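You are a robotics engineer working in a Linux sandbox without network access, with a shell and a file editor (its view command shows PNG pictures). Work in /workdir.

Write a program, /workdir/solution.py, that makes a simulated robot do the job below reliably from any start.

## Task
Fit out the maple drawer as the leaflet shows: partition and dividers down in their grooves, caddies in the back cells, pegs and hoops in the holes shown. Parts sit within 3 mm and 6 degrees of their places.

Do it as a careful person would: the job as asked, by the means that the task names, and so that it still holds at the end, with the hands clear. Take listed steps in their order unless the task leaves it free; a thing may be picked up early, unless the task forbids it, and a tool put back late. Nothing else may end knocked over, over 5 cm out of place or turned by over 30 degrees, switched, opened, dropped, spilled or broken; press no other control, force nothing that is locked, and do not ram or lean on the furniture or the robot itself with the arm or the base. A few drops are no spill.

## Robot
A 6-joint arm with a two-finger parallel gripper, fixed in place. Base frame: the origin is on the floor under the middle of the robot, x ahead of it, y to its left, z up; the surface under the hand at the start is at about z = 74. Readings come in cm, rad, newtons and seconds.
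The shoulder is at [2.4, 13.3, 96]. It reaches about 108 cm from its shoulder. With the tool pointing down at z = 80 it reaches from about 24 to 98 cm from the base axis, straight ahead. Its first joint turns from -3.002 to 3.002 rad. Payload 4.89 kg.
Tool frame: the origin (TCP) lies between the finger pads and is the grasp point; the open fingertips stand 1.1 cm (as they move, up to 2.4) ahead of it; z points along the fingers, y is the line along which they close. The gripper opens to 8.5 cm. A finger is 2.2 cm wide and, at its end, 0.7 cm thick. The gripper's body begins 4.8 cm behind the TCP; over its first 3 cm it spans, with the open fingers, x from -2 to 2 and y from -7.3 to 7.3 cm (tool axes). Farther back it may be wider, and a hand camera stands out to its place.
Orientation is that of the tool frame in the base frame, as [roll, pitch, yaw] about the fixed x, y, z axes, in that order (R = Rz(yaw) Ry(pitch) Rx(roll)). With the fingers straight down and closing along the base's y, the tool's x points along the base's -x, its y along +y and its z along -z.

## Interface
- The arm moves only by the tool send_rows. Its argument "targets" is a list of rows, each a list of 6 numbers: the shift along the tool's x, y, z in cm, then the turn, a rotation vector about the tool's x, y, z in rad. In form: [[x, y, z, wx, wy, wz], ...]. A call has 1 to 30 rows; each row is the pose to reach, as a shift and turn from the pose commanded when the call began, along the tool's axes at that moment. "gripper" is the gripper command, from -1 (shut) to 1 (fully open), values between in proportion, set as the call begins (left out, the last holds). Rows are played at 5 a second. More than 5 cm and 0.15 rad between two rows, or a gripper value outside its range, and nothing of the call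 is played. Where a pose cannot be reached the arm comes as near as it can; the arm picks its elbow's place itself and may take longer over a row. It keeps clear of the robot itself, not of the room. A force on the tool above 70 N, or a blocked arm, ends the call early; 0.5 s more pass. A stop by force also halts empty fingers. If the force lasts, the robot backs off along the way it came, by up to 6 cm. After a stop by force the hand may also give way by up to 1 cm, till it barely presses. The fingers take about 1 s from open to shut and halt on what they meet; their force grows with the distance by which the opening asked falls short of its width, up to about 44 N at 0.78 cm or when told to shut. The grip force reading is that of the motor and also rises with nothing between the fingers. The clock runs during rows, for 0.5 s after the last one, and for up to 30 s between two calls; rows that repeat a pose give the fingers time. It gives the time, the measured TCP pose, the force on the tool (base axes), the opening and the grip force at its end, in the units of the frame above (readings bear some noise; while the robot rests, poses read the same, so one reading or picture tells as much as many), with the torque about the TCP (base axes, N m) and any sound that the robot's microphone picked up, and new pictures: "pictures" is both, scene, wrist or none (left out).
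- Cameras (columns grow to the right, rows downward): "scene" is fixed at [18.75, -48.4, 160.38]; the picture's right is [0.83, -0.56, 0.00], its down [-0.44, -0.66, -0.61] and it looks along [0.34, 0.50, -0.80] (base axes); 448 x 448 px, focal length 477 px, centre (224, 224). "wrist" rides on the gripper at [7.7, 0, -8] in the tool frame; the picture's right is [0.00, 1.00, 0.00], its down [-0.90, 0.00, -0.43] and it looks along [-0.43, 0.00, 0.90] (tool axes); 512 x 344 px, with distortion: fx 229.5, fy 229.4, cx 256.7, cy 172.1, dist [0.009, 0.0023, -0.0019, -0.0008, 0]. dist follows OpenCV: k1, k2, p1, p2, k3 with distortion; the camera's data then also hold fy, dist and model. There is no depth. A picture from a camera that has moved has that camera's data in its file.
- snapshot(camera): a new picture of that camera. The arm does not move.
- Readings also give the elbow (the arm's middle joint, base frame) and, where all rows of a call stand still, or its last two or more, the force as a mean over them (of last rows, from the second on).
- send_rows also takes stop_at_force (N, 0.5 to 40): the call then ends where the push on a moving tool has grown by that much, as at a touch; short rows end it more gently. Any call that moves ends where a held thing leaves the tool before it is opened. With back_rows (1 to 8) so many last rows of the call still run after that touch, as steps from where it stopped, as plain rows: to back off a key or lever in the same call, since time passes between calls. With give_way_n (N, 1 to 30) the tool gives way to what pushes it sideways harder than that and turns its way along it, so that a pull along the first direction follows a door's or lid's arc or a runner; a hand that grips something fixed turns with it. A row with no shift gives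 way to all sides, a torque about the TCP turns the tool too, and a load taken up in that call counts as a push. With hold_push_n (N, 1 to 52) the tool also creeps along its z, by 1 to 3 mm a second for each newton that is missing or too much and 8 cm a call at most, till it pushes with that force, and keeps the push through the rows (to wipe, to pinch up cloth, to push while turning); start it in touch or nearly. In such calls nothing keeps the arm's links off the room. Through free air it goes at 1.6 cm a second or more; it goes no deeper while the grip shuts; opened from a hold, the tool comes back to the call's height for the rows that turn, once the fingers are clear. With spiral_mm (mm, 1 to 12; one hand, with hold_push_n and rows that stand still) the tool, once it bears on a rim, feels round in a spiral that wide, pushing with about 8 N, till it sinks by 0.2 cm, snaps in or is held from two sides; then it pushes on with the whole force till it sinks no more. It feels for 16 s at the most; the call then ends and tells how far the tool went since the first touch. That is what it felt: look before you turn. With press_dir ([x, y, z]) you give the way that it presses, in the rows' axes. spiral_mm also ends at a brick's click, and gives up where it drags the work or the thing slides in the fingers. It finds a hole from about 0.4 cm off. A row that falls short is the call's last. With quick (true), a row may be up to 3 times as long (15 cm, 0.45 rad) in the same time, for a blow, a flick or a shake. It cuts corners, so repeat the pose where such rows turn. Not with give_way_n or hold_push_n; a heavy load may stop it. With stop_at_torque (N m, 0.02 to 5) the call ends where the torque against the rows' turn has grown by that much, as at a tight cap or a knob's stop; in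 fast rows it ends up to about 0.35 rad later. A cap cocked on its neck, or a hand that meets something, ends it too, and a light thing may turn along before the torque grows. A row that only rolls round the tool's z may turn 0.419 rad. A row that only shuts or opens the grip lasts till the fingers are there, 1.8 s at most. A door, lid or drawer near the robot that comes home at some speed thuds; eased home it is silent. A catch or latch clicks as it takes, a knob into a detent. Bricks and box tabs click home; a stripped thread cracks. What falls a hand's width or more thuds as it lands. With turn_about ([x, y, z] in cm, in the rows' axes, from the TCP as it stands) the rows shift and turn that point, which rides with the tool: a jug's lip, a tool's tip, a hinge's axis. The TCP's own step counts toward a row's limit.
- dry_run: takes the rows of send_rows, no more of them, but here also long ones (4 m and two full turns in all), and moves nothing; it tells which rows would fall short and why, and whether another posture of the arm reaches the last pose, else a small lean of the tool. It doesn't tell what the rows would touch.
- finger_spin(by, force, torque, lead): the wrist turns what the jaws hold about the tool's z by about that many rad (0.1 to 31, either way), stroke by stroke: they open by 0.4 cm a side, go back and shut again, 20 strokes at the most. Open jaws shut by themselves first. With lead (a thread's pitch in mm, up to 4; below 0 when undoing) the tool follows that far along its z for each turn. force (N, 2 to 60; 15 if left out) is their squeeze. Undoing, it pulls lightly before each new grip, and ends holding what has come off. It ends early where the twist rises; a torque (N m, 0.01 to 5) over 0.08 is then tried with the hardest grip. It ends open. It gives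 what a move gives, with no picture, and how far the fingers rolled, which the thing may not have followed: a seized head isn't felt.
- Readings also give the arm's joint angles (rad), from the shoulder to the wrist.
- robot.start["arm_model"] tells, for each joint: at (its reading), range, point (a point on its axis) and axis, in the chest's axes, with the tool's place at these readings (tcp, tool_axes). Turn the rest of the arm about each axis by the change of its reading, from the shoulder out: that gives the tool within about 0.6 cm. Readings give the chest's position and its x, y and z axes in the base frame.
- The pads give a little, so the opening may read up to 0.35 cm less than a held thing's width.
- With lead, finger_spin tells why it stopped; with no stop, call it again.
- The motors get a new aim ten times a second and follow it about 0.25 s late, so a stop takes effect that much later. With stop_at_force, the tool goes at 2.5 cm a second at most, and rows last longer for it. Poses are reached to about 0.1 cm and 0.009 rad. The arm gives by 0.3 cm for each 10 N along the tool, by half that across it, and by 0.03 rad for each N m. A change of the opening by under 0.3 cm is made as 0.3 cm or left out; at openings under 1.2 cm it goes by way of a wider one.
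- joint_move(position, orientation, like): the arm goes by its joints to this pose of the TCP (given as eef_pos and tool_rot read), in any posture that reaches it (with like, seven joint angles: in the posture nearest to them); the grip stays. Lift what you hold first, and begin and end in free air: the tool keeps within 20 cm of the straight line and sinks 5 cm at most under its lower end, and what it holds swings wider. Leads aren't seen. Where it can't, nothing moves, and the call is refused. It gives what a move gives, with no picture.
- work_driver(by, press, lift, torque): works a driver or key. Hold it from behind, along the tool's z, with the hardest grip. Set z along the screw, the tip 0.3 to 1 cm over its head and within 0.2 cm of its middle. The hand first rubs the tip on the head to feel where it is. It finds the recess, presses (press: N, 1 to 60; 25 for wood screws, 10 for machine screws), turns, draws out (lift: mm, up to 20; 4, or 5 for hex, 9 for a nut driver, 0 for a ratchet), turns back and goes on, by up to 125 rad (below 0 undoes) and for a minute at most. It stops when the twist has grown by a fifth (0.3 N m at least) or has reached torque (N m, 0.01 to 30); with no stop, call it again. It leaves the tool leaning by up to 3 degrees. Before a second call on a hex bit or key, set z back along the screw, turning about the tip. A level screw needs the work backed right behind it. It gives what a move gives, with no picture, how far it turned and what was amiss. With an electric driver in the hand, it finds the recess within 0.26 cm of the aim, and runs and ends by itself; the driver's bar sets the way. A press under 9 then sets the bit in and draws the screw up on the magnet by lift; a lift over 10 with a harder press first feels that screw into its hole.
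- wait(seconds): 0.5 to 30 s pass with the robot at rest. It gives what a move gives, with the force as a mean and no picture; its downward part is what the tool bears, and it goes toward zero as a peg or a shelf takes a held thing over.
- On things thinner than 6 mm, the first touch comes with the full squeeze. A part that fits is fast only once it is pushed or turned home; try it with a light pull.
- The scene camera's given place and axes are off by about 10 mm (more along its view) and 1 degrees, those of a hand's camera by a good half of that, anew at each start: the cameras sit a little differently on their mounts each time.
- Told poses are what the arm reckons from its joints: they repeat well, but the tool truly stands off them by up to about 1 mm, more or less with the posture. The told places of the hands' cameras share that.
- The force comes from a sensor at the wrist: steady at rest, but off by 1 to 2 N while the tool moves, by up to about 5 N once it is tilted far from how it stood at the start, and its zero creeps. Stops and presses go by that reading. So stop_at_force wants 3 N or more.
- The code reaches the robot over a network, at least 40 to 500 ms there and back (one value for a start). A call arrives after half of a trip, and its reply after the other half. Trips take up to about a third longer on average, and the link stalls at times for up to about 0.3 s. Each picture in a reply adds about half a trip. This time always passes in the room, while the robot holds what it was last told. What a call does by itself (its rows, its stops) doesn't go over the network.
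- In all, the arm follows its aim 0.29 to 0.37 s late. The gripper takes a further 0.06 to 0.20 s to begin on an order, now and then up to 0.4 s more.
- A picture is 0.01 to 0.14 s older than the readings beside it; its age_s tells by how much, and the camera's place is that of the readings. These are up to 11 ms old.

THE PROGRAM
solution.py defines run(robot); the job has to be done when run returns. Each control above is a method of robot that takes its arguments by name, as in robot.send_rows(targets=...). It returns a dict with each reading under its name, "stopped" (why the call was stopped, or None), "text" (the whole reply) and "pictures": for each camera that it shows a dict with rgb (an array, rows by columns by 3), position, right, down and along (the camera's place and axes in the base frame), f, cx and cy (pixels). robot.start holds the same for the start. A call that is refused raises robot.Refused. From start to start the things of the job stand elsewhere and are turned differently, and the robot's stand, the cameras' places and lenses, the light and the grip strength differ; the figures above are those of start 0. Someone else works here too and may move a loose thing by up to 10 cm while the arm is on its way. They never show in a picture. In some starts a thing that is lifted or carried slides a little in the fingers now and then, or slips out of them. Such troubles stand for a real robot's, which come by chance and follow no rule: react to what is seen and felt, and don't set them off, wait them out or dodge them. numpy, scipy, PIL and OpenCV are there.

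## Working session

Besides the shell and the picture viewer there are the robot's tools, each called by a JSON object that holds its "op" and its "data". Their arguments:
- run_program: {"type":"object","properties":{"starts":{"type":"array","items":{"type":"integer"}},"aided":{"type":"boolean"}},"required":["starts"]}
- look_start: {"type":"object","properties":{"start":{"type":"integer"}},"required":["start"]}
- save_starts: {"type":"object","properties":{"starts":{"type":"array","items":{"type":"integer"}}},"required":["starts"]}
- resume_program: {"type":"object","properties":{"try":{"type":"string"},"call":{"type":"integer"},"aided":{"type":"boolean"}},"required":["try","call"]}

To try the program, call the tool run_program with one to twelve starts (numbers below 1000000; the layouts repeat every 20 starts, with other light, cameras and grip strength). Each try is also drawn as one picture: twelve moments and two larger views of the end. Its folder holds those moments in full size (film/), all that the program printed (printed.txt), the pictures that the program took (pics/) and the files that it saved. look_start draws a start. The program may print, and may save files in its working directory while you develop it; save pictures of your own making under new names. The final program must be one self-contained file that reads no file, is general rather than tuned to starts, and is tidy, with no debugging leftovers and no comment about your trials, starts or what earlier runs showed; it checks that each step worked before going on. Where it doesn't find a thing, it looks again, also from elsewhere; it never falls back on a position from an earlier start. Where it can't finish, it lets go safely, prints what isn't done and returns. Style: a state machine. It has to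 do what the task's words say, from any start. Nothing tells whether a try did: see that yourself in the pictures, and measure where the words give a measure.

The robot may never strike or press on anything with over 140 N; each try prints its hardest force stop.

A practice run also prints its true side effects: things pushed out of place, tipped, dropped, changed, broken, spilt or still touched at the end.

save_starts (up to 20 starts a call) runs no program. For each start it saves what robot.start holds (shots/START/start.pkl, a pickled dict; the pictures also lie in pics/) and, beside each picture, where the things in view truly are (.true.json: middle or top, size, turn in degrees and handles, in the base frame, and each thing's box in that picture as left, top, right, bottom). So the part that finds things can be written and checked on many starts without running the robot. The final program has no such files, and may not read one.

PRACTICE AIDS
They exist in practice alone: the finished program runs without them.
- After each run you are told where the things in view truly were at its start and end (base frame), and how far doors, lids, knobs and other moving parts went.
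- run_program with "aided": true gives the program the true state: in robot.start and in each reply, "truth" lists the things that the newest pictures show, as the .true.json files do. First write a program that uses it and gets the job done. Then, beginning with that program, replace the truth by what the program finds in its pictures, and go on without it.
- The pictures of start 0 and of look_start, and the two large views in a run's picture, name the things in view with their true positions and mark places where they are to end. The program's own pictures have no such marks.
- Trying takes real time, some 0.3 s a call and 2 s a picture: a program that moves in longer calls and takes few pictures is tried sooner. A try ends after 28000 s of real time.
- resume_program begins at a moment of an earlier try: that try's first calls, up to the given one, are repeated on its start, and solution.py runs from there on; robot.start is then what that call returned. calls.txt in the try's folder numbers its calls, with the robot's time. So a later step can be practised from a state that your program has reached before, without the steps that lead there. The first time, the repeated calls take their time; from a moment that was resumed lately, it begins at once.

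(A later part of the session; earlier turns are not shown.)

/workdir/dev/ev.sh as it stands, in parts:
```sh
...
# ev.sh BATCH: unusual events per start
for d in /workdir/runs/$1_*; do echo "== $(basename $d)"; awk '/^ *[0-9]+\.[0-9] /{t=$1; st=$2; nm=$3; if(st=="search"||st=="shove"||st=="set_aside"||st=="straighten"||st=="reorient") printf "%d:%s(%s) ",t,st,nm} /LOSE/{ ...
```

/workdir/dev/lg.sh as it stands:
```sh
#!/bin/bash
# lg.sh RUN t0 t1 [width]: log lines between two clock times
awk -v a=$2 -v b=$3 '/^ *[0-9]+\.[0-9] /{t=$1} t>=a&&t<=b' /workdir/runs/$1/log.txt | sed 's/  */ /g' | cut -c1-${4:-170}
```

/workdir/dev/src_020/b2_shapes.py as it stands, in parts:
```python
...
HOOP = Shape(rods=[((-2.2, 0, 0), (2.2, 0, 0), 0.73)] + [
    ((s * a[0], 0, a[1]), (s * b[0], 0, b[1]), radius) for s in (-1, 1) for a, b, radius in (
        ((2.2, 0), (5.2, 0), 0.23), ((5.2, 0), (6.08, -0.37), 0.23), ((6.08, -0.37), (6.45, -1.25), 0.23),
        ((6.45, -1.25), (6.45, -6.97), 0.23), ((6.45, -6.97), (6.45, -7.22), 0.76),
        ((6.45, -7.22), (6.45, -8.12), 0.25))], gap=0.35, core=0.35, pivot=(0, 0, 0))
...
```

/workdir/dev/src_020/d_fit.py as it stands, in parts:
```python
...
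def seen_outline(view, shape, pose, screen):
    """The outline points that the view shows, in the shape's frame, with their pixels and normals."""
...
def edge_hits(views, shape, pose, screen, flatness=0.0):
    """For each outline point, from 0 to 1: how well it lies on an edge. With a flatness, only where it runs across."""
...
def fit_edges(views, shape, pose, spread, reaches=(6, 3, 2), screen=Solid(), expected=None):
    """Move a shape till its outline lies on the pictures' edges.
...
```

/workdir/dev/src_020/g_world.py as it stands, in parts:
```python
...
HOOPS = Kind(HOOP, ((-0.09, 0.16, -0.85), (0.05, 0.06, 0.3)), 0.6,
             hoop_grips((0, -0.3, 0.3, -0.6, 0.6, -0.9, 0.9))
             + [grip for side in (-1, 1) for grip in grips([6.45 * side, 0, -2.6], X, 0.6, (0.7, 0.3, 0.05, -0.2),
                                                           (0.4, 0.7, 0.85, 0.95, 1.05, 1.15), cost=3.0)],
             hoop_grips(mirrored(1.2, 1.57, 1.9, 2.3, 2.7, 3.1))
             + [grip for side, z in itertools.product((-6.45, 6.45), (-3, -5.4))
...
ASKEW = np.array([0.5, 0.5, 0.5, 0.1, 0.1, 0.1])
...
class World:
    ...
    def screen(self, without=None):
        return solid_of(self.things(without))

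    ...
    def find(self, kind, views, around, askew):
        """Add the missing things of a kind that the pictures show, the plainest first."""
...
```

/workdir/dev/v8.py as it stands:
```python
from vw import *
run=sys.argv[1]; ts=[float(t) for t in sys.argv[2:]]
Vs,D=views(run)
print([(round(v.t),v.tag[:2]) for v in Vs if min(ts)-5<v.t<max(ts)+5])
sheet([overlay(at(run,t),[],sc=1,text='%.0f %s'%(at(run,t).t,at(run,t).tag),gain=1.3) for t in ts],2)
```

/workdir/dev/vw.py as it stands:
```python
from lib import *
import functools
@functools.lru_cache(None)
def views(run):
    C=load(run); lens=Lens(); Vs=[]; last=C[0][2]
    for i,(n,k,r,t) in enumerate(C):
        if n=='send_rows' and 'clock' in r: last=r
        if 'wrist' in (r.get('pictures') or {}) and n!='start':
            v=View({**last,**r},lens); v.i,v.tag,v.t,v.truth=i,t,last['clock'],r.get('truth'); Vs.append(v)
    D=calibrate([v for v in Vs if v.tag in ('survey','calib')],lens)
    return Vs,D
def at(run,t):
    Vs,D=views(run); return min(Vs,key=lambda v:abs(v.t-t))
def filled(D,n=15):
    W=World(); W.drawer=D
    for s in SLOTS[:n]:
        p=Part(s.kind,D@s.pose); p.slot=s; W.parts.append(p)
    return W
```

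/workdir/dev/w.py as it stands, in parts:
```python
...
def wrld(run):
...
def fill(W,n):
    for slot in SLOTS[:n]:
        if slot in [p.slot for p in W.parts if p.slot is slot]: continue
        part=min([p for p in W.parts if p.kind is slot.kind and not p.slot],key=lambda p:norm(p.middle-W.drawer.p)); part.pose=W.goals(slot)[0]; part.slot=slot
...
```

View /workdir/dev/t.png

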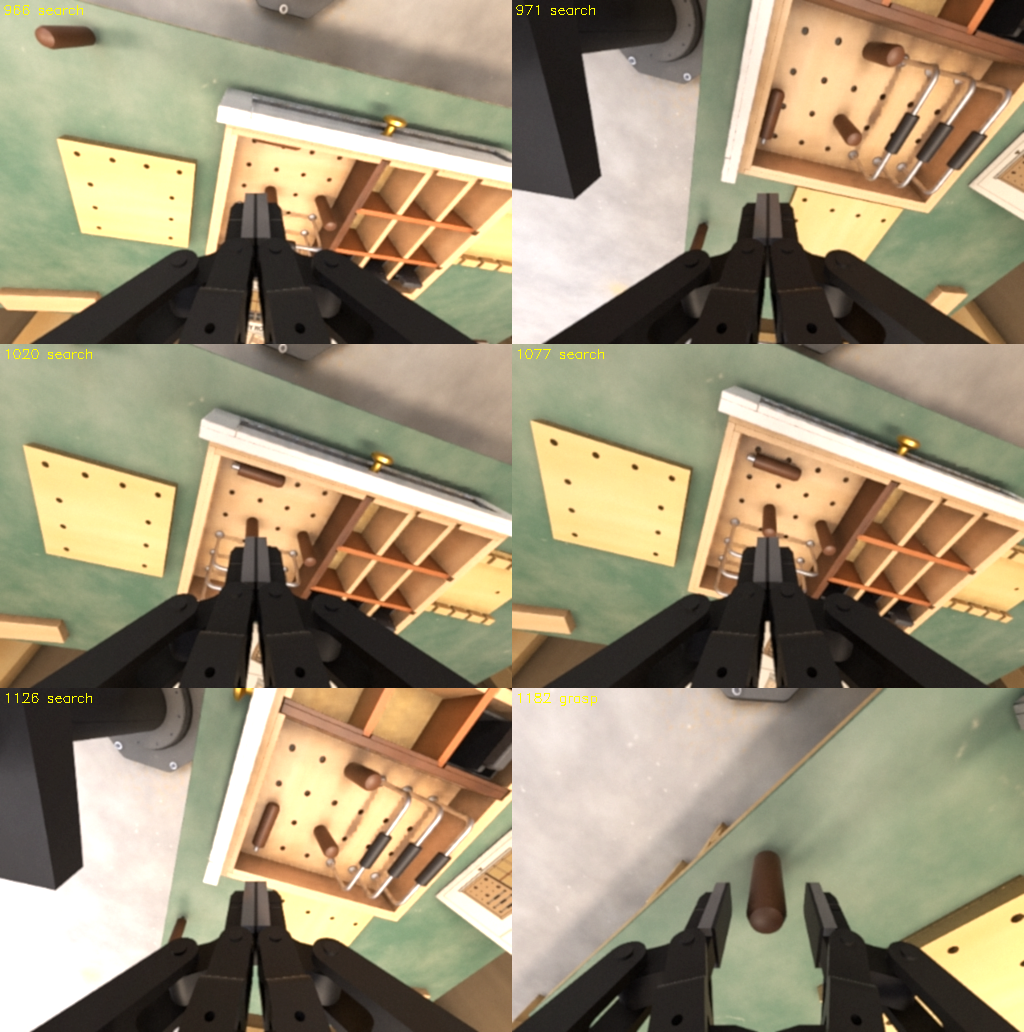

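```bash
cd /workdir/dev; export OMP_NUM_THREADS=1 OPENBLAS_NUM_THREADS=1; ./lg.sh 020_start141 770 1060 170 | grep -v "drawer edges\|sits\| or sup\|track board\|track leaflet\|track peg\|chose 0"; python v8.py 020_start141 785 830 855 904 960 978
```

```text
 770.6 search hoop [ 52.7 -13.52 85.25] w 0.0
 find hoop True 0.65,1.00/0.2* 0.65,1.00/0.2* 0.65,0.99/0.2* 0.65,0.99/0.1*
 792.7 choose hoop [ 53. -16.51 98.92] w 0.0
 chose 1 [ 46.36 -14.15 75.38] [-0.11 0.99 -0.1 ] False
 chose 2 [ 46.36 -14.15 75.38] [-0.11 0.99 -0.1 ] True
 792.7 approach hoop [ 53. -16.51 98.92] w 0.0
 plan cost 4.47 grip [ 6.45 2.15 -5.4 ] lean 0.15 open 2.6 roll -0.43
 track hoop sup 0.49 n 258 step [-0.01 0. -0.03] 0.010 err [-0.14 -0.04 0.03]
 831.6 grasp hoop [ 43.94 -21.2 83.36] w 2.59
 at pick [-0.03 0.01 0.01 -0.38 -0.97 -0.12] 
 track hoop sup 0.35 n 234 step [ 0. 0.02 -0.03] 0.005 err [-0.14 -0.03 -0.01]
 closed 0.59 step [-0.02 0. 0.07 -0. 0. 0. ]
 840.2 carry hoop [ 44.83 -20.8 76.92] w 0.59
 LOSE [ 44.82 -20.75 78.98] stopped in row 2: the held thing left the tool; the commanded pose is now the measured one None
 841.8 search hoop [ 44.82 -20.75 78.98] w 0.0
 find hoop True 0.64,1.00/0.2* 0.64,1.00/0.2* 0.64,1.00/0.2* 0.63,0.99/0.2*
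 865.6 choose hoop [ 50.73 -13.35 98.98] w 0.0
 chose 1 [ 46.77 -14.08 75.39] [ 0.11 -0.99 -0.09] False
 chose 2 [ 46.77 -14.08 75.39] [ 0.11 -0.99 -0.09] True
 865.6 approach hoop [ 50.73 -13.35 98.98] w 0.0
 plan cost 4.40 grip [-6.45 -2.15 -5.4 ] lean 0.15 open 2.6 roll -0.43
 track hoop sup 0.38 n 258 step [-0.01 0.02 -0.02] 0.004 err [-0.14 0.04 0.06]
 LOSE [ 44.45 -21.16 83.34] None None
 904.3 search hoop [ 44.45 -21.16 83.34] w 2.59
 find hoop True 0.65,1.00/0.2* 0.65,1.00/0.2* 0.64,1.00/0.2*
 928.9 choose hoop [ 51.08 -13.25 99.02] w 2.59
 chose 1 [ 46.76 -14.06 75.43] [-0.11 0.99 -0.1 ] False
 chose 2 [ 46.76 -14.06 75.43] [-0.11 0.99 -0.1 ] True
 928.9 approach hoop [ 51.08 -13.25 99.02] w 2.59
 plan cost 4.32 grip [ 6.45 2.15 -5.4 ] lean 0.15 open 2.6 roll -0.44
 track hoop sup 0.46 n 258 step [-0.01 0.01 -0.03] 0.004 err [-0.15 0.04 0.11]
 967.1 grasp hoop [ 44.4 -21.05 83.39] w 2.59
 at pick [ 0.02 0.03 0.06 -1.28 -1.33 -1.06] 
 track hoop sup 0.38 n 236 step [-0.01 0.01 -0.02] 0.023 err [-0.14 0.06 0.02]
 closed 0.0 step [-0.02 0.06 0.11 0.01 0.02 -0. ]
 LOSE [ 44.35 -21.09 83.41] None None
 980.5 search hoop [ 44.35 -21.09 83.41] w 2.59
 find hoop True 0.64,1.00/0.2* 0.64,1.00/0.2*
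1004.0 choose hoop [ 51.11 -13.15 98.93] w 2.59
 chose 1 [ 46.77 -14.1 75.39] [ 0.11 -0.99 -0.1 ] False
 chose 2 [ 46.77 -14.1 75.39] [ 0.11 -0.99 -0.1 ] True
1004.0 approach hoop [ 51.11 -13.15 98.93] w 2.59
 plan cost 4.40 grip [-6.45 -2.15 -5.4 ] lean 0.15 open 2.6 roll -0.43
 track hoop sup 0.49 n 258 step [-0.01 0. -0.04] 0.006 err [-0.14 0.01 0.04]
1042.4 grasp hoop [ 44.49 -21.17 83.33] w 2.59
 at pick [-0. 0.01 -0.02 -3.64 1.69 -4.51] 
 track hoop sup 0.43 n 230 step [0. 0.02 0.01] 0.013 err [-0.13 0.02 0.01]
 closed 0.59 step [-0. 0.02 0.03 -0. 0.01 -0. ]
1051.0 carry hoop [ 45.32 -20.78 76.93] w 0.59
 LOSE [ 45.29 -20.74 85.46] stopped in row 3: the held thing left the tool; the commanded pose is now the measured one None
1054.0 search hoop [ 45.29 -20.74 85.46] w 0.0
GIVE UP could not find a hoop that can be taken
1055.9 choose hoop [ 45.26 -20.71 96.04] w 0.0
 chose 1 [74.06 2.38 77.59] [0. 0. 1.] True [74.19 -5.15 77.62] [-0. 0. 1.] True [ 72.79 -10.19 77.6 ] [-0. 0. 1.] True [ 73.09 -14.55 77.59] [-0. -0. 1.] True
1055.9 approach peg [ 45.26 -20.71 96.04] w 0.0
 plan cost 0.19 grip [0. 0. 0.25] lean 0.00 open 3.9699999999999998 roll 0.10
[(782, 'se'), (787, 'se'), (793, 'se'), (832, 'ap'), (837, 'gr'), (849, 'se'), (854, 'se'), (860, 'se'), (866, 'se'), (904, 'ap'), (912, 'se'), (918, 'se'), (923, 'se'), (929, 'se'), (967, 'ap'), (973, 'gr')]
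```

View /workdir/dev/t.png

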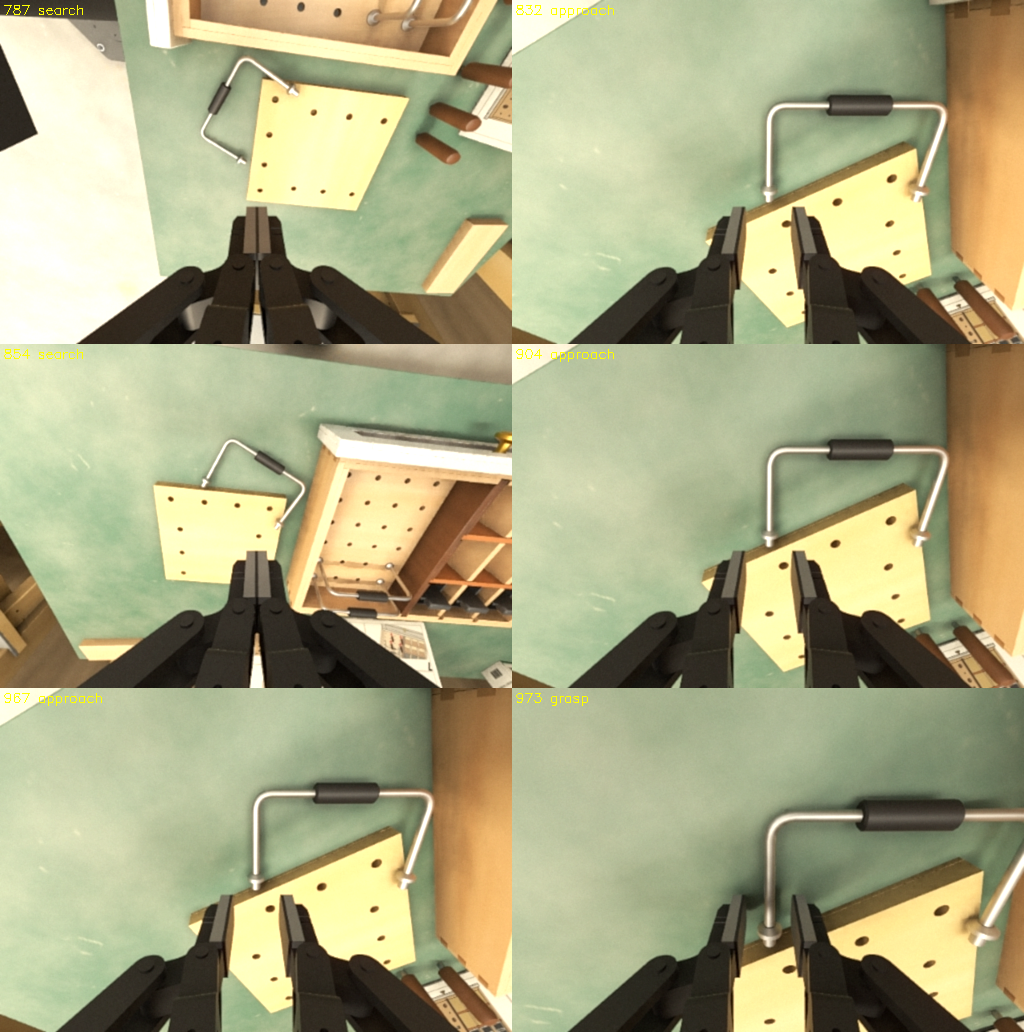

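```bash
cd /workdir/dev; F='drawer edges\|sits\| or sup\|track board\|track leaflet\|chose 0\| off \|find peg False$'; ./lg.sh 020_start137 340 600 150 | grep -v "$F\|track peg\|track hoop"; echo; ./lg.sh 020_start140 337 470 150 | grep -v "$F\|track peg\|track hoop"
```

```text
 340.7 search caddy [51.83 -4.17 92.9 ] w 0.0
 track caddy sup 0.72 n 889 step [0.04 0.05 0.05] 0.004 err [-0. 0.03 0.01]
 find caddy True 0.74,-0.35/0.1* 0.74,-0.35/0.1* 0.64,-0.30/3.5*
 360.8 choose caddy [53.11 -6.81 98.96] w 0.0
 chose 1 [ 38.1 -34.17 77.71] [-0. 0. 1.] True [ 60.82 -41.09 77.67] [-0. -0. 1.] True
 360.8 approach caddy [53.11 -6.81 98.96] w 0.0
 plan cost 0.36 grip [0. 0. 0.38] lean 0.00 open 3.2 roll 0.16
 track caddy sup 0.73 n 316 step [-0.01 -0.03 0.01] 0.001 err [-0.01 0.01 0.02]
 379.4 grasp caddy [ 38.15 -34.18 88.24] w 3.19
 at pick [ 0.01 -0.01 0.01 1.28 0.56 1.95] 
 track caddy sup 0.79 n 272 step [ 0. -0.01 0.01] 0.002 err [-0. 0. 0.03]
 closed 1.2 step [-0. -0.01 0. -0. 0. 0. ]
 387.4 carry caddy [ 38.11 -34.2 81.84] w 1.2
 393.7 align caddy [63.68 12.81 91.76] w 1.2
 held caddy *0.80 [0. 0.03 0. 1.33] 0.80 [ 0.03 0.03 -0. 0.19] 0.77 [-0.02 0.04 0.06 1.5 ] err [0. 0.04 0.05]
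 held caddy *0.71 [-0.01 0. 0. -0.18] 0.71 [ 0. 0. 0. -0.63] 0.69 [-0.04 0.01 0.07 0.93] err [ 0.06 -0.06 0.01]
 396.3 insert caddy [63.7 12.64 90.33] w 1.2
 down 0.04 [-0.04 0.01] [0. 0.7 1.5] [-0.07, 0.02, 0.01] stopped in row 16: the force on the tool changed b
 402.8 centre caddy [63.66 12.68 83.05] w 1.2
 402.8 release caddy [63.66 12.68 83.05] w 1.2
 407.2 choose caddy [63.64 12.7 90.54] w 2.16
 chose 1 [ 60.82 -41.09 77.67] [-0. -0. 1.] True
 407.2 approach caddy [63.64 12.7 90.54] w 2.16
 plan cost 0.21 grip [0. 0. 0.38] lean 0.00 open 3.2 roll 1.32
 track caddy sup 0.74 n 318 step [ 0.03 -0.04 0.01] 0.002 err [-0.05 -0.02 -0.02]
 412.8 grasp caddy [ 60.85 -41.14 88.27] w 3.17
 at pick [-0.04 -0.03 0.02 0.64 -0.83 1.93] 
 track caddy sup 0.74 n 271 step [0.02 0.02 0. ] 0.002 err [-0.03 -0. -0.02]
 closed 1.2 step [-0.02 -0.03 0.02 0. -0. -0. ]
 421.2 carry caddy [ 60.9 -41.11 81.81] w 1.2
 428.2 align caddy [63.91 19.32 93.81] w 1.2
 held caddy *0.80 [-0.01 0.05 -0. 0.14] 0.83 [-0.04 0.05 0. 2.15] 0.82 [-0.03 0.05 0.01 1.25] err [ 0.05 -0.01 -0.01]
 held caddy *0.76 [-0. -0. -0. 0.11] 0.75 [ 0.01 -0. -0. -0.56] 0.74 [-0.01 -0. 0.01 0.69] err [ 0.06 -0.02 -0.03]
 432.6 insert caddy [63.83 19.31 90.29] w 1.2
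 down -0.02 [0.08 0. ] [0.5 0.4 0.1] [-0.01, 0.01, 0.01] stopped in row 16: the force on the tool changed b
 439.0 centre caddy [63.93 19.33 82.99] w 1.2
 439.0 release caddy [63.93 19.33 82.99] w 1.2
 443.5 choose caddy [63.92 19.32 90.49] w 2.16
 443.5 search caddy [63.92 19.32 90.49] w 2.16
 find hoop False 0.67,0.16/0.1
 find caddy True 0.73,-0.34/0.1* 0.65,-0.32/3.5*
 465.7 choose caddy [ 49.89 -12.6 98.99] w 2.16
 465.7 search caddy [ 49.89 -12.6 98.99] w 2.16
 find caddy True 0.71,-0.18/0.0* 0.59,-0.20/3.5*
 500.7 choose caddy [49.75 -7.96 93.4 ] w 2.16
 chose 1 [49.08 -1.17 78.93] [-1. 0.01 -0.01] False
 chose 2 [49.08 -1.17 78.93] [-1. 0.01 -0.01] True
 500.7 approach caddy [49.75 -7.96 93.4 ] w 2.16
 plan cost 1.30 grip [-1.18 0. -5.5 ] lean 0.01 open 8.5 roll 0.94
 track caddy sup 0.67 n 298 step [0.02 0.04 0. ] 0.009 err [-0.01 0.07 -0. ]
 521.7 grasp caddy [49.58 -2.87 86.67] w 8.45
 at pick [-0.04 -0.02 -0.04 1.22 3.43 1.01] 
 track caddy sup 0.64 n 254 step [ 0. -0. -0.03] 0.006 err [-0.01 0.06 -0.01]
 closed 7.27 step [-0.04 -0.01 -0.03 -0. -0. -0. ]
 529.7 carry caddy [49.55 -2.82 80.08] w 7.27
 533.9 carry caddy [ 48.31 -17.07 87.72] w 1.8
 LOSE [ 48.3 -17.07 89.75] None None
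 535.5 search caddy [ 48.3 -17.07 89.75] w 0.0
 find caddy True 0.77,-0.30/0.1*
 557.3 choose caddy [ 49.17 -14.75 98.94] w 0.0
 557.3 search caddy [ 49.17 -14.75 98.94] w 0.0
 find caddy True 0.77,-0.17/0.1* 0.67,-0.20/3.5*
 588.2 choose caddy [50.01 -2.46 95.31] w 0.0
 chose 1 [49.23 -2.83 78.87] [-1. 0.01 -0.02] True
 588.2 approach caddy [50.01 -2.46 95.31] w 0.0
 plan cost 6.58 grip [-0.96 0. -0.05] lean 0.74 open 3.2 roll 2.63
 track caddy sup 0.50 n 205 step [-0. 0. 0.01] 0.002 err [ 0.03 0.07 -0.02]

 337.0 search caddy [50.21 -5.72 93.05] w 0.0
 find caddy True 0.79,0.87/0.2* 0.59,0.64/2.4*
 355.1 choose caddy [52.92 -9.2 98.99] w 0.0
 chose 1 [ 39.49 -27.27 76.72] [-0. -0.73 -0.68] False
 chose 2 [ 39.49 -27.27 76.72] [-0. -0.73 -0.68] True
 355.1 approach caddy [52.92 -9.2 98.99] w 0.0
 plan cost 7.46 grip [-3.1 -2.23 -5.5 ] lean 1.21 open 5.8 roll 2.68
 track caddy sup 0.41 n 193 step [-0.01 0.02 0.02] 0.005 err [-0.02 -0.06 -0.17]
 LOSE [ 34.22 -34.66 81.88] None None
 372.6 search caddy [ 34.22 -34.66 81.88] w 5.71
 find caddy True 0.83,0.97/0.2* 0.57,0.81/2.4* 0.41,0.83/0.8*
 394.4 choose caddy [ 38.28 -31.52 98.98] w 5.71
 chose 1 [ 39.5 -27.24 76.66] [-0. 0.73 -0.68] False
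 chose 2 [ 39.5 -27.24 76.66] [-0. 0.73 -0.68] True
 394.4 approach caddy [ 38.28 -31.52 98.98] w 5.71
 plan cost 7.44 grip [ 3.1 2.23 -5.5 ] lean 1.21 open 5.8 roll 2.67
 track caddy sup 0.41 n 193 step [-0. 0. 0.] 0.001 err [-0. -0.04 -0.23]
 LOSE [ 34.26 -34.67 81.73] None None
 419.3 search caddy [ 34.26 -34.67 81.73] w 5.71
 find caddy True 0.82,0.96/0.2* 0.57,0.79/3.4*
 441.1 choose caddy [ 38.27 -31.49 98.91] w 5.71
 chose 1 [ 39.5 -27.24 76.67] [-0. 0.73 -0.68] False
 chose 2 [ 39.5 -27.24 76.67] [-0. 0.73 -0.68] True
 441.1 approach caddy [ 38.27 -31.49 98.91] w 5.71
 plan cost 7.44 grip [ 3.1 2.23 -5.5 ] lean 1.22 open 5.8 roll 2.67
 track caddy sup 0.42 n 192 step [0. 0.01 0.01] 0.002 err [ 0. -0.03 -0.22]
 464.9 grasp caddy [ 34.21 -34.7 81.72] w 5.71
 at pick [ 0.04 0.03 0.05 -1.04 -1.48 -2.95] 
 track caddy sup 0.58 n 198 step [-0.02 0. 0.05] 0.004 err [-0.01 -0.03 -0.17]
 closed 3.99 step [ 0. 0. 0.04 -0. -0. -0. ]
```

```bash
cd /workdir/dev; export OMP_NUM_THREADS=1 OPENBLAS_NUM_THREADS=1; cat > d6.py <<'E'
from w import *
run='020_start141'; Vs,D=views(run); W,P=wrld(run); W.lens=Vs[0].lens; fill(W,10)
h=[p for p in W.parts if p.kind is HOOPS and not p.slot][0]; W.parts.remove(h)
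V=[v for v in Vs if 905<v.t<=930 and v.tag=='search']
W.find(HOOPS,V,np.array([46,-14,75.]),True); h=W.parts[-1]; sc=W.screen(h); ims=[]
for t in (967,973):
    v=at(run,t); pose=fit_edges(V+[v],HOOP,h.pose,ASKEW,(5,3,2),sc)
    _,px,nr=seen_outline(v,HOOP,pose,sc); hits=edge_hits([v],HOOP,pose,sc); s=4; print(hits.mean())
    im=cv2.resize(v.rgb[:,:,::-1],None,fx=s,fy=s,interpolation=cv2.INTER_CUBIC)
    for q,k in zip(px,hits): cv2.circle(im,tuple(np.round((q+.5)*s-.5).astype(int).tolist()),2,(0,int(255*k),int(255*(1-k))),-1)
    y=int(px[:,1].min()*s)-30; ims.append(im[y:y+(480 if t==967 else 640),920:2048])
cv2.imwrite('t.png',np.vstack(ims))
E
python d6.py
```

```text
  find hoop True 0.65,1.00/0.0* 0.65,1.00/0.0* 0.65,1.00/0.0* 0.64,1.00/0.0*
0.4544301360511784
0.37666486393947624
```

View /workdir/dev/t.png

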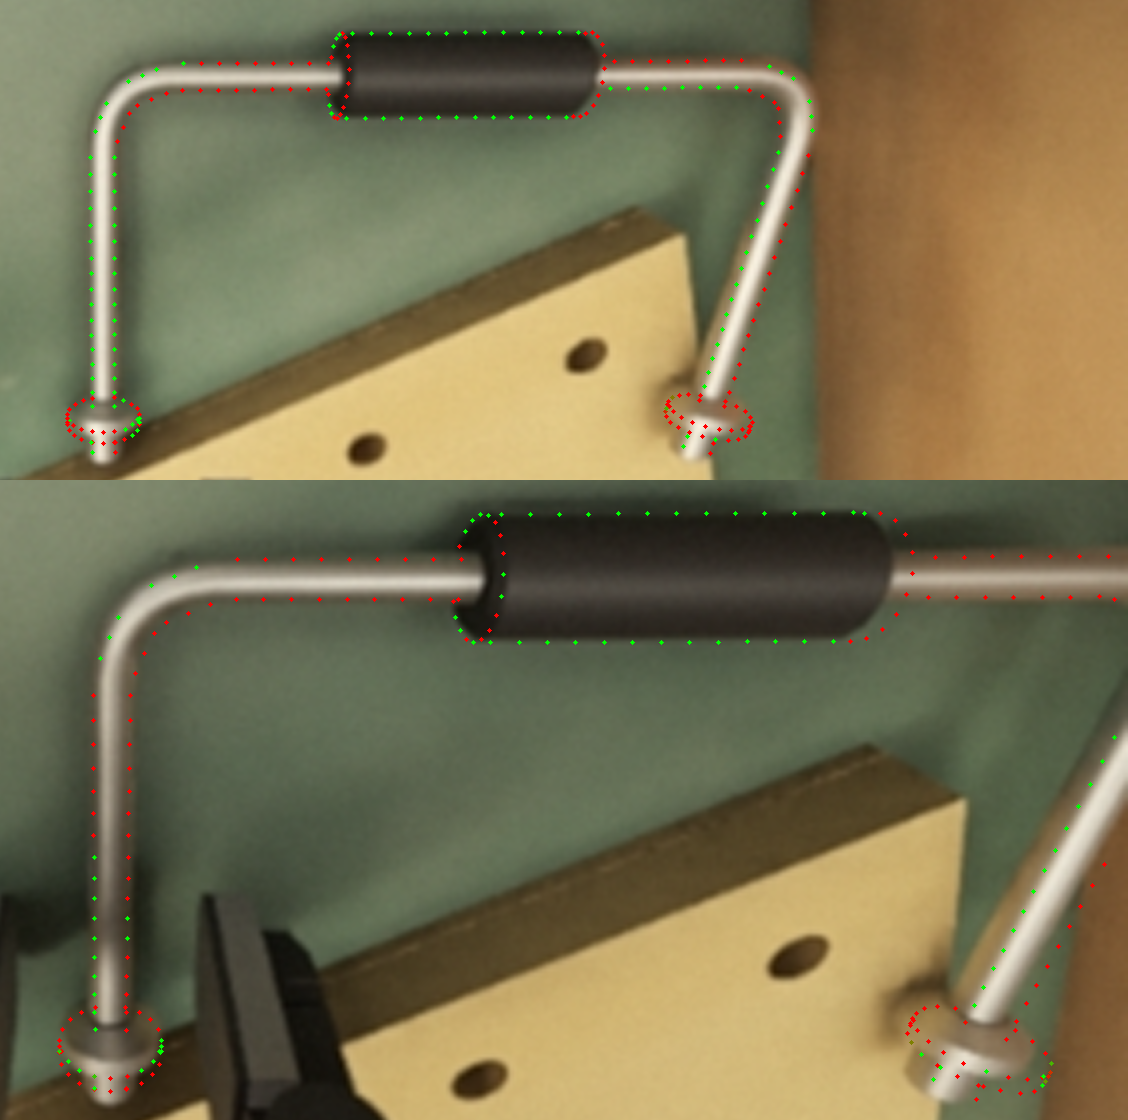

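```bash
cd /workdir/runs; grep -H " held " 01[89]_*/log.txt 020_*/log.txt | grep -v "held [a-z]* \*" | sed 's/  */ /g; s/\/log.txt//; s/_start/ /' | cut -c1-200
```

```text
018 120: held long 0.45 [-0. 0.02 0.01 -0.24] *0.74 [ 0.53 0.01 -0.05 -0.33] 0.65 [-0.55 0.01 0.58 0.03] err [0.53 0. 1. ]
018 120: held long 0.41 [ 0.01 -0.05 -0.01 0.21] *0.62 [ 0.41 -0.05 0.05 0.44] 0.56 [-0.66 -0.01 0.94 0.12] err [0.14 0.03 0.01]
018 120: held cross 0.77 [-0.09 0.01 0. -0.33] 0.56 [ 0.6 0. 0. -0.1] *0.83 [-0.04 0. 0.5 0.17] err [-0.03 0.02 0.2 ]
018 120: LOSE [51.07 54.9 89.55] stopped in row 5: the held thing left the tool; the commanded pose is now the measured one None
018 121: held cross 0.51 [-0. -0.02 0. -0.03] *0.64 [ 0.6 -0.02 0. -0.04] 0.50 [-0.01 -0.02 0.16 0.31] err [-0.13 -0.05 -0.02]
018 121: held cross 0.53 [-0. 0.01 0. 0.08] *0.67 [ 0.6 0.01 -0. 0.19] 0.52 [-0. 0.01 0.22 0.3 ] err [ 0. 0.01 -0.03]
018 121: held cross 0.52 [0. 0.01 0. 0.05] *0.68 [ 0.6 0.01 0. -0.01] 0.51 [-0. 0.02 0.22 0.25] err [-0.17 -0.03 -0. ]
018 121: held cross 0.45 [ 0. -0.02 -0. -0.05] *0.85 [-0.23 -0.01 0. 0.74] 0.84 [-0.23 -0.01 0.48 0.83] err [ 0.01 0.05 -0.23]
018 122: held cross 0.41 [ 0. -0.03 0. 0.09] *0.76 [-0.27 -0.02 0.01 0.27] 0.75 [-0.24 -0.01 0.3 -0.21] err [-0.05 -0.13 0.3 ]
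018 123: held long 0.43 [-0.01 0.04 -0.01 -0.12] *0.55 [-0.24 0.04 0.02 0.29] 0.74 [-0.23 0.04 0.18 0.04] err [ 0.06 0.04 -0.22]
019 125: held long 0.45 [ 0. -0.03 -0. -0.39] *0.71 [ 0.13 -0.03 -0. 0.18] 0.82 [-0.05 -0.02 0.2 0.1 ] err [0. 0. 0.]
019 125: LOSE [71.55 33.39 89.56] stopped in row 14: the held thing left the tool; the commanded pose is now the measured one None
019 125: held cross 0.44 [ 0.01 0.01 0. -0.05] *0.77 [ 0.17 0.01 0. -0.14] 0.55 [-0.12 -0.01 1.6 -0.49] err [0. 0. 0.]
019 125: held cross 0.49 [-0. -0.04 -0. -0.04] *0.81 [-0.38 -0.04 0. -0.12] 0.49 [ 0. -0.03 0.22 0.05] err [0. 0. 0.]
019 125: held cross 0.59 [-0.03 0.01 0. -0.05] *0.74 [ 0.17 0.02 0. -0.14] 0.64 [ 0.05 -0.01 1.81 -0.24] err [0. 0. 0.]
019 125: held cross 0.41 [-0. 0.02 0. -0.04] 0.51 [-0.3 0.01 -0. -0.01] *0.78 [-0.18 0.02 0.36 0.43] err [0. 0. 0.]
019 125: LOSE [53.02 -6.3 84.59] stopped in row 1: the held thing left the tool; the commanded pose is now the measured one None
019 125: held hoop 0.52 [-0.02 0.05 0. -0.35] 0.57 [ 0.03 0.05 0. -1.85] *0.62 [-0.03 0.05 0.55 -1. ] err [0. 0. 0.]
019 125: held peg 0.58 [ 0.04 0.06 0. -0.35] 0.54 [ 0.13 0.05 -0. -0.27] *0.67 [-0.2 0.05 0.36 -0.14] err [0. 0. 0.]
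019 125: searched -0.43 [-0.06 -0.32] [-0.3 -0.71 7.39] [0.09, 0.02, 0.02] stopped in row 10: it sank and bears again, or is held from two sides;
019 125: held peg 0.50 [ 0.01 -0. 0. -0.26] *0.62 [ 0.12 -0.01 -0. -0.46] 0.71 [-0.13 0. 0.33 -0.26] err [0. 0. 0.]
019 126: held cross 0.46 [ 0.03 0.01 -0. 0.15] *0.57 [0.6 0.01 0. 0.03] 0.50 [0.05 0.01 0.21 0.31] err [0. 0. 0.]
019 126: held cross 0.43 [ 0. -0.01 0. 0.05] *0.84 [-0.56 -0.01 0. 0.05] 0.71 [-0.1 -0.02 0.48 -0.14] err [0. 0. 0.]
019 127: LOSE [60.29 -3.47 92.8 ] stopped in row 9: the held thing left the tool; the commanded pose is now the measured one None
019 128: held caddy 0.21 [-0.03 0.02 -0. -0.66] 0.41 [ 0.24 -0.11 0. -0.68] *0.58 [-0.06 0.03 0.7 0.4 ] err [0. 0. 0.]
019 128: searched -0.21 [-0.05 0.02] [-0.23 3.56 6.08] [0.01, 0.1, 0.05] stopped in row 10: it sank and bears again, or is held from two sides;
019 128: held peg 0.40 [-0.02 0.01 0. -0.11] *0.49 [ 0.23 0.01 -0. -0.16] 0.71 [-0.12 0.01 0.29 -0.66] err [0. 0. 0.]
019 128: searched 0.12 [-0.12 -0. ] [-0.79 0.74 6.62] [0.03, 0.03, 0.05] stopped in row 10: it sank and bears again, or is held from two sides;
019 128: searched -0.22 [0.04 0.02] [0.74 0.83 7.09] [-0.17, 0.21, -0.01] stopped in row 10: it sank and bears again, or is held from two sides;
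019 129: LOSE [62.44 42.76 90.71] stopped in row 4: the held thing left the tool; the commanded pose is now the measured one None
019 129: held cross 0.52 [ 0. -0.06 -0. 0.06] 0.43 [ 0.6 -0.06 -0. 0.07] *0.68 [ 0.1 -0.02 0.7 0.14] err [0. 0. 0.]
019 129: held cross 0.62 [ 0.04 0.06 -0. 0.09] 0.43 [0.6 0.06 0. 0.04] *0.85 [ 0.11 -0. 0.57 0.08] err [0. 0. 0.]
019 129: searched 0.10 [-0.07 -0.21] [2.02 0.03 6.19] [-0.04, 0.38, 0.2] stopped in row 10: it sank and bears again, or is held from two sides;
019 130: held cross 0.49 [ 0. 0.01 -0. -0. ] *0.86 [-0.27 0.01 -0. 0.13] 0.62 [-0.14 -0.06 1.52 -0.14] err [0. 0. 0.]
019 131: held long 0.25 [-0.01 -0.06 -0. -0.03] 0.39 [0.57 0.09 0. 0.13] *0.82 [-0.06 -0.04 2.11 0.36] err [0. 0. 0.]
019 131: LOSE [61.32 42.84 89.65] stopped in row 4: the held thing left the tool; the commanded pose is now the measured one None
019 131: LOSE [ 75.22 -27.47 95.94] stopped in row 5: the held thing left the tool; the commanded pose is now the measured one None
019 131: LOSE [ 73.45 -40.76 86.58] stopped in row 13: the held thing left the tool; the commanded pose is now the measured one None
019 131: searched 0.21 [ 0.09 -0.08] [-1.67 -3.19 6.86] [0.24, -0.06, -0.21] stopped in row 10: it sank and bears again, or is held from two sides;
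019 132: LOSE [67.63 26.69 93.8 ] stopped in row 18: the held thing left the tool; the commanded pose is now the measured one None
019 133: held caddy 0.57 [ 0.15 -0.04 0. 1.2 ] 0.59 [ 0.17 -0.05 -0. -0.37] *0.76 [0. 0.04 0.37 0.77] err [0. 0. 0.]
019 135: held cross 0.52 [-0.02 -0.03 0. -0.01] 0.61 [ 0.18 -0.03 0. -0.11] *0.82 [0.14 0.02 1.91 0.26] err [0. 0. 0.]
019 135: held cross 0.69 [0.02 0.01 0. 0.18] *0.79 [0.17 0.01 0. 0.03] 0.72 [ 0.06 0.01 0.47 -0.5 ] err [0. 0. 0.]
019 135: LOSE [61.75 7.89 85.25] stopped in row 3: the held thing left the tool; the commanded pose is now the measured one None
020 136: held long 0.40 [ 0. 0. 0. -0.22] *0.48 [ 0.2 -0. -0. -0.56] 0.73 [-0.04 -0. 0.24 0.19] err [-0.24 -0.03 0.06]
020 136: held long 0.48 [ 0. -0.02 0. -0.03] *0.70 [-0.18 -0.02 0. -0.4 ] 0.46 [-0.06 -0.02 0.1 -0.25] err [-0.07 -0.04 -0.02]
020 136: held peg 0.07 [-0. 0.02 -0. -0.01] 0.07 [ 0.59 -0.09 -0. -0.01] *0.19 [0.2 0. 2.52 0.05] err [ 0.01 -0.01 -5.9 ]
020 136: held peg 0.05 [-0. -0. -0. -0.] 0.05 [-0.3 0.03 -0. 0.01] *0.20 [0.05 0.05 2.35 0.02] err [ 0.16 0.01 -6.25]
020 136: held peg 0.02 [-0. -0. -0. -0.18] 0.07 [-0.61 0.01 -0. -0.04] *0.20 [ 0.04 -0.09 1.57 0. ] 0.28 [ -0.17 -0.03 0.47 -345.07] err [-0.45 0.44 -4.06]
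020 136: held peg 0.02 [-0. -0. -0. -0.46] 0.09 [-0.61 0.18 0. -0.03] *0.23 [ 0.08 0.12 2.21 -0.02] 0.28 [ -0.13 0.09 -0.01 -332.67] err [ 0.14 0.14 -6.86]
020 136: held peg 0.05 [-0. 0. -0. -0.01] 0.08 [-0.61 -0.21 0. -0.03] *0.19 [-0.07 -0.02 1.81 -0.01] err [ 1.01 0.62 -4.71]
020 136: held peg 0.02 [0. 0. 0. 0.] 0.02 [ 0.6 -0. -0. 0. ] *0.24 [ 0.03 0.04 2.34 -0. ] err [ 0.16 0.01 -6.95]
020 136: held peg 0.11 [ 0.02 -0. 0.01 6.69] 0.07 [-0.6 0.02 0. 0.02] *0.19 [ 0. -0.02 1.7 0. ] 0.33 [ -0.26 0.01 0.13 -323.25] err [ 0.49 0.26 -4.52]
020 136: held peg 0.02 [-0. -0. -0. -0.05] 0.04 [-0.61 0.14 0. -0.02] *0.25 [ 0.1 0.04 2.22 -0.01] 0.36 [ 0.68 -0.03 1.98 -341.24] err [ 0.12 0.06 -6.87]
020 136: held peg 0.08 [ 0. -0. 0. 0.03] 0.06 [-0.31 -0. -0. -0.06] *0.20 [-0.07 0.03 1.82 -0.01] err [ 0.48 0.21 -4.66]
020 136: held peg 0.02 [ 0. -0. 0. 0.] 0.04 [-0.6 0.02 0. -0. ] *0.24 [ 0.04 0.08 2.36 -0.01] err [ 0.13 0.1 -7. ]
020 136: held peg 0.11 [ 0.07 -0.01 0.03 19.44] 0.11 [ 0.27 0.02 -0. -0.15] *0.19 [-0.07 0.04 1.82 -0. ] 0.28 [ -0.13 0.03 0.39 -350.1 ] err [ 0.78 0.7 -4.72]
020 136: held peg 0.02 [ 0. 0. -0. 0.01] 0.04 [-0.6 -0.05 0. -0.01] *0.26 [0.04 0.06 2.34 0. ] 0.35 [ 0.71 0. 1.95 -348.22] err [ 0.16 0.02 -6.94]
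020 136: held peg 0.02 [-0. -0.01 0. -0. ] 0.08 [ 0.26 -0.01 -0. -0.21] *0.20 [0.04 0.06 1.57 0.01] err [ 0.5 0.2 -4.35]
020 136: held peg 0.02 [0. 0. 0. 0.] 0.09 [-0.61 0.17 0. -0.02] *0.27 [0.04 0.05 2.34 0.01] err [ 0.19 0.05 -7.03]
020 136: held peg 0.02 [-0. 0. 0. -0.01] 0.02 [ 0.6 -0. 0. 0.01] *0.20 [-0.01 -0.05 1.69 0. ] 0.30 [ -0.17 -0.03 0.41 -345.05] err [-0.42 0.15 -4.59]
020 136: held peg 0.02 [-0. 0. -0. -0.01] 0.02 [-0.6 0.01 0. -0. ] *0.24 [0.05 0.03 2.35 0. ] 0.37 [ 0.89 0.03 1.83 -412.65] err [ 0.13 0.06 -7.05]
020 136: held peg 0.02 [-0. -0. 0. 0.] 0.08 [-0.29 0.01 0. 0.07] *0.20 [-0.06 0.04 1.83 -0. ] err [ 0.09 0.4 -4.7 ]
020 136: held peg 0.02 [ 0. -0. 0. 0.] 0.07 [-0.61 0.14 0. -0.02] *0.28 [0.05 0.01 2.36 0. ] err [ 0.12 0.02 -7.01]
020 136: held peg 0.03 [-0.01 0. -0. -2.97] 0.06 [-0.3 -0.01 0. 0.02] *0.18 [-0.07 -0.04 1.81 -0.03] 0.28 [ -0.13 -0.06 0.42 -352.1 ] err [ 0.89 0.44 -4.7 ]
020 136: held peg 0.02 [0. 0. 0. 0.11] 0.02 [ 0.3 -0. -0. 0. ] *0.27 [0.02 0.1 2.33 0. ] 0.35 [ 0.71 -0.04 1.54 -333.72] err [ 0.18 0.11 -7. ]
020 136: held peg 0.02 [-0. 0. -0. -0.01] 0.04 [-0.61 -0. -0. -0.06] *0.21 [0.03 0.02 1.55 0. ] err [-0.46 0.39 -4.42]
020 136: held peg 0.02 [ 0. -0. 0. 0.] 0.02 [-0.6 -0.01 0. -0. ] *0.26 [ 0.1 0.03 2.22 -0.01] err [ 0.06 -0.01 -6.84]
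020 136: held peg 0.39 [-0. -0.03 -0. -0.19] *0.73 [-0.21 -0.03 0.05 0.6 ] 0.73 [-0.34 -0.02 0.29 -0.56] err [ 0.06 -0.01 -0.12]
020 136: held peg 0.52 [0.01 0.02 0.01 0.89] *0.65 [ 0.17 0.02 -0.06 -0.78] 0.55 [-0.25 0.02 0.35 -0.65] err [-0.05 -0.04 0.01]
020 136: searched 1.12 [0.02 0.28] [0.43 3.45 6.52] [-0.15, -0.18, 0.34] stopped in row 10: it sank and bears again, or is held from two sides;
020 137: held hoop 0.41 [0.01 0.01 0. 1.53] 0.47 [ 0.26 0.02 0. -0.33] *0.56 [ 0.03 -0.02 0.47 0.69] err [-0. 0.09 -0.11]
020 137: searched 0.41 [ 0.02 -0.65] [ 0.25 -1.21 7.65] [-0.24, 0.05, -0.04] stopped in row 10: it sank and bears again, or is held from two sides;
020 137: LOSE [ 61.02 -24. 85.91] stopped in row 2: the held thing left the tool; the commanded pose is now the measured one None
020 137: held hoop 0.57 [ 0.07 -0.07 0.08 -13.8 ] 0.58 [ 0.26 -0.02 -0.06 0.19] *0.71 [-1.03 -0.07 1.34 -0.19] 0.74 [-1.18 0.03 1.5 6.76] err [-0.47 0.42 -0.09]
020 138: LOSE [ 65.29 -13.3 92.91] stopped in row 7: the held thing left the tool; the commanded pose is now the measured one thud
020 138: held caddy 0.48 [ 0.05 0.06 -0.06 -13.57] 0.48 [ 0.09 0.07 -0.09 -1.7 ] *0.57 [-0.99 0.17 1. 0.4 ] 0.57 [ -0.39 0.18 0.36 -22.44] err [-0.11 -0.13 -1.31]
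020 139: held cross 0.54 [ 0. 0.04 0. -0.11] *0.68 [ 0.6 0.04 0. -0.11] 0.85 [0.08 0.03 0.23 0.29] err [-0.05 -0.53 -0.05]
020 139: held cross 0.68 [ 0. -0.01 0. -0.05] *0.84 [-0.57 -0.01 0. -0.03] 0.67 [-0. -0.03 0.45 0.05] err [-0.07 -0.02 -0.05]
020 139: held caddy 0.29 [-0.01 0.02 0.01 -2. ] 0.54 [ 0.13 0.01 0. -0.71] *0.68 [-0.04 -0.01 0.47 0.3 ] err [-0.05 0.09 -0.19]
020 139: held caddy 0.51 [0.01 0.01 0.02 1.42] 0.54 [ 0.08 0.01 -0.06 -2.33] *0.58 [-0.45 -0.1 0.39 -0.19] 0.64 [ 0.28 0.01 0.04 -59.27] err [ 0.01 -0.05 -0.5 ]
020 139: LOSE [ 60.91 -24. 95.94] stopped in row 4: the held thing left the tool; the commanded pose is now the measured one None
020 139: LOSE [49.73 -3.2 90.79] stopped in row 11: the held thing left the tool; the commanded pose is now the measured one None
020 140: held caddy 0.22 [ 0.03 -0.1 0.01 2.78] 0.45 [ 0.28 -0.24 0. -2.03] *0.66 [-0.03 -0.04 0.83 1.02] err [ 0.08 0. -0.21]
020 140: held peg 0.53 [-0.01 -0.03 -0.01 -0.52] *0.72 [-0.13 -0.03 0.04 0.96] 0.72 [-0.21 -0.01 0.15 0.07] err [ 0.06 -0.08 -0.14]
020 140: held peg 0.31 [-0.01 0.01 -0.01 -0.8 ] *0.78 [-0.18 0.01 0.06 0.56] 0.75 [-0.23 0.02 0.15 -0.14] err [ 0.07 -0.06 -0.16]
020 141: held partition 0.29 [ 0. -0.13 0. 0.02] 0.36 [ 0.61 -0.13 0. 0.06] *0.80 [-0.01 -0. 2.05 0.33] err [-0.1 -0. -0.06]
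020 141: held cross 0.49 [-0. 0.05 0. -0.08] *0.78 [ 0.26 0.05 0. -0.08] 0.83 [-0.03 0.05 0.25 0.18] err [-0.04 -0.27 -0.01]
020 141: held cross 0.45 [ 0. -0.02 0. 0.02] *0.83 [ 0.24 -0.02 0. -0.06] 0.81 [-0.13 -0.03 0.26 0.1 ] err [-0.04 -0.52 -0.03]
020 141: held cross 0.48 [-0. 0.02 -0. 0.1 ] *0.83 [-0.48 0.02 -0. 0.18] 0.75 [0.16 0.02 0.15 0.3 ] err [-0.05 -0.04 -0.19]
020 141: held cross 0.68 [-0. 0.04 0. -0.14] 0.78 [ 0.26 0.04 0. -0.09] *0.85 [-0.01 0.03 0.47 0.2 ] err [-0.01 0.06 0.08]
020 141: held caddy 0.61 [ -0.01 0.02 -0.01 -10.95] *0.71 [-0.12 0.02 0.04 1.28] 0.65 [-0.11 0.02 0.06 -0.09] 0.64 [ -0.02 0.02 0.02 -12.02] err [-0.07 -0.01 -0.02]
020 141: LOSE [ 56.6 -32.52 93.98] stopped in row 5: the held thing left the tool; the commanded pose is now the measured one thud
020 141: searched -0.21 [0.11 0.08] [-0.05 1.94 6.7 ] [-0.1, 0.02, -0.01] stopped in row 10: it sank and bears again, or is held from two sides;
020 141: LOSE [ 44.82 -20.75 78.98] stopped in row 2: the held thing left the tool; the commanded pose is now the measured one None
020 141: LOSE [ 45.29 -20.74 85.46] stopped in row 3: the held thing left the tool; the commanded pose is now the measured one None
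020 141: held peg 0.59 [-0.01 -0.04 -0.01 -0.07] *0.74 [-0.15 -0.04 0.07 0.33] 0.76 [-0.32 -0.02 0.34 -0.29] err [-0.03 -0.05 -0.12]
```

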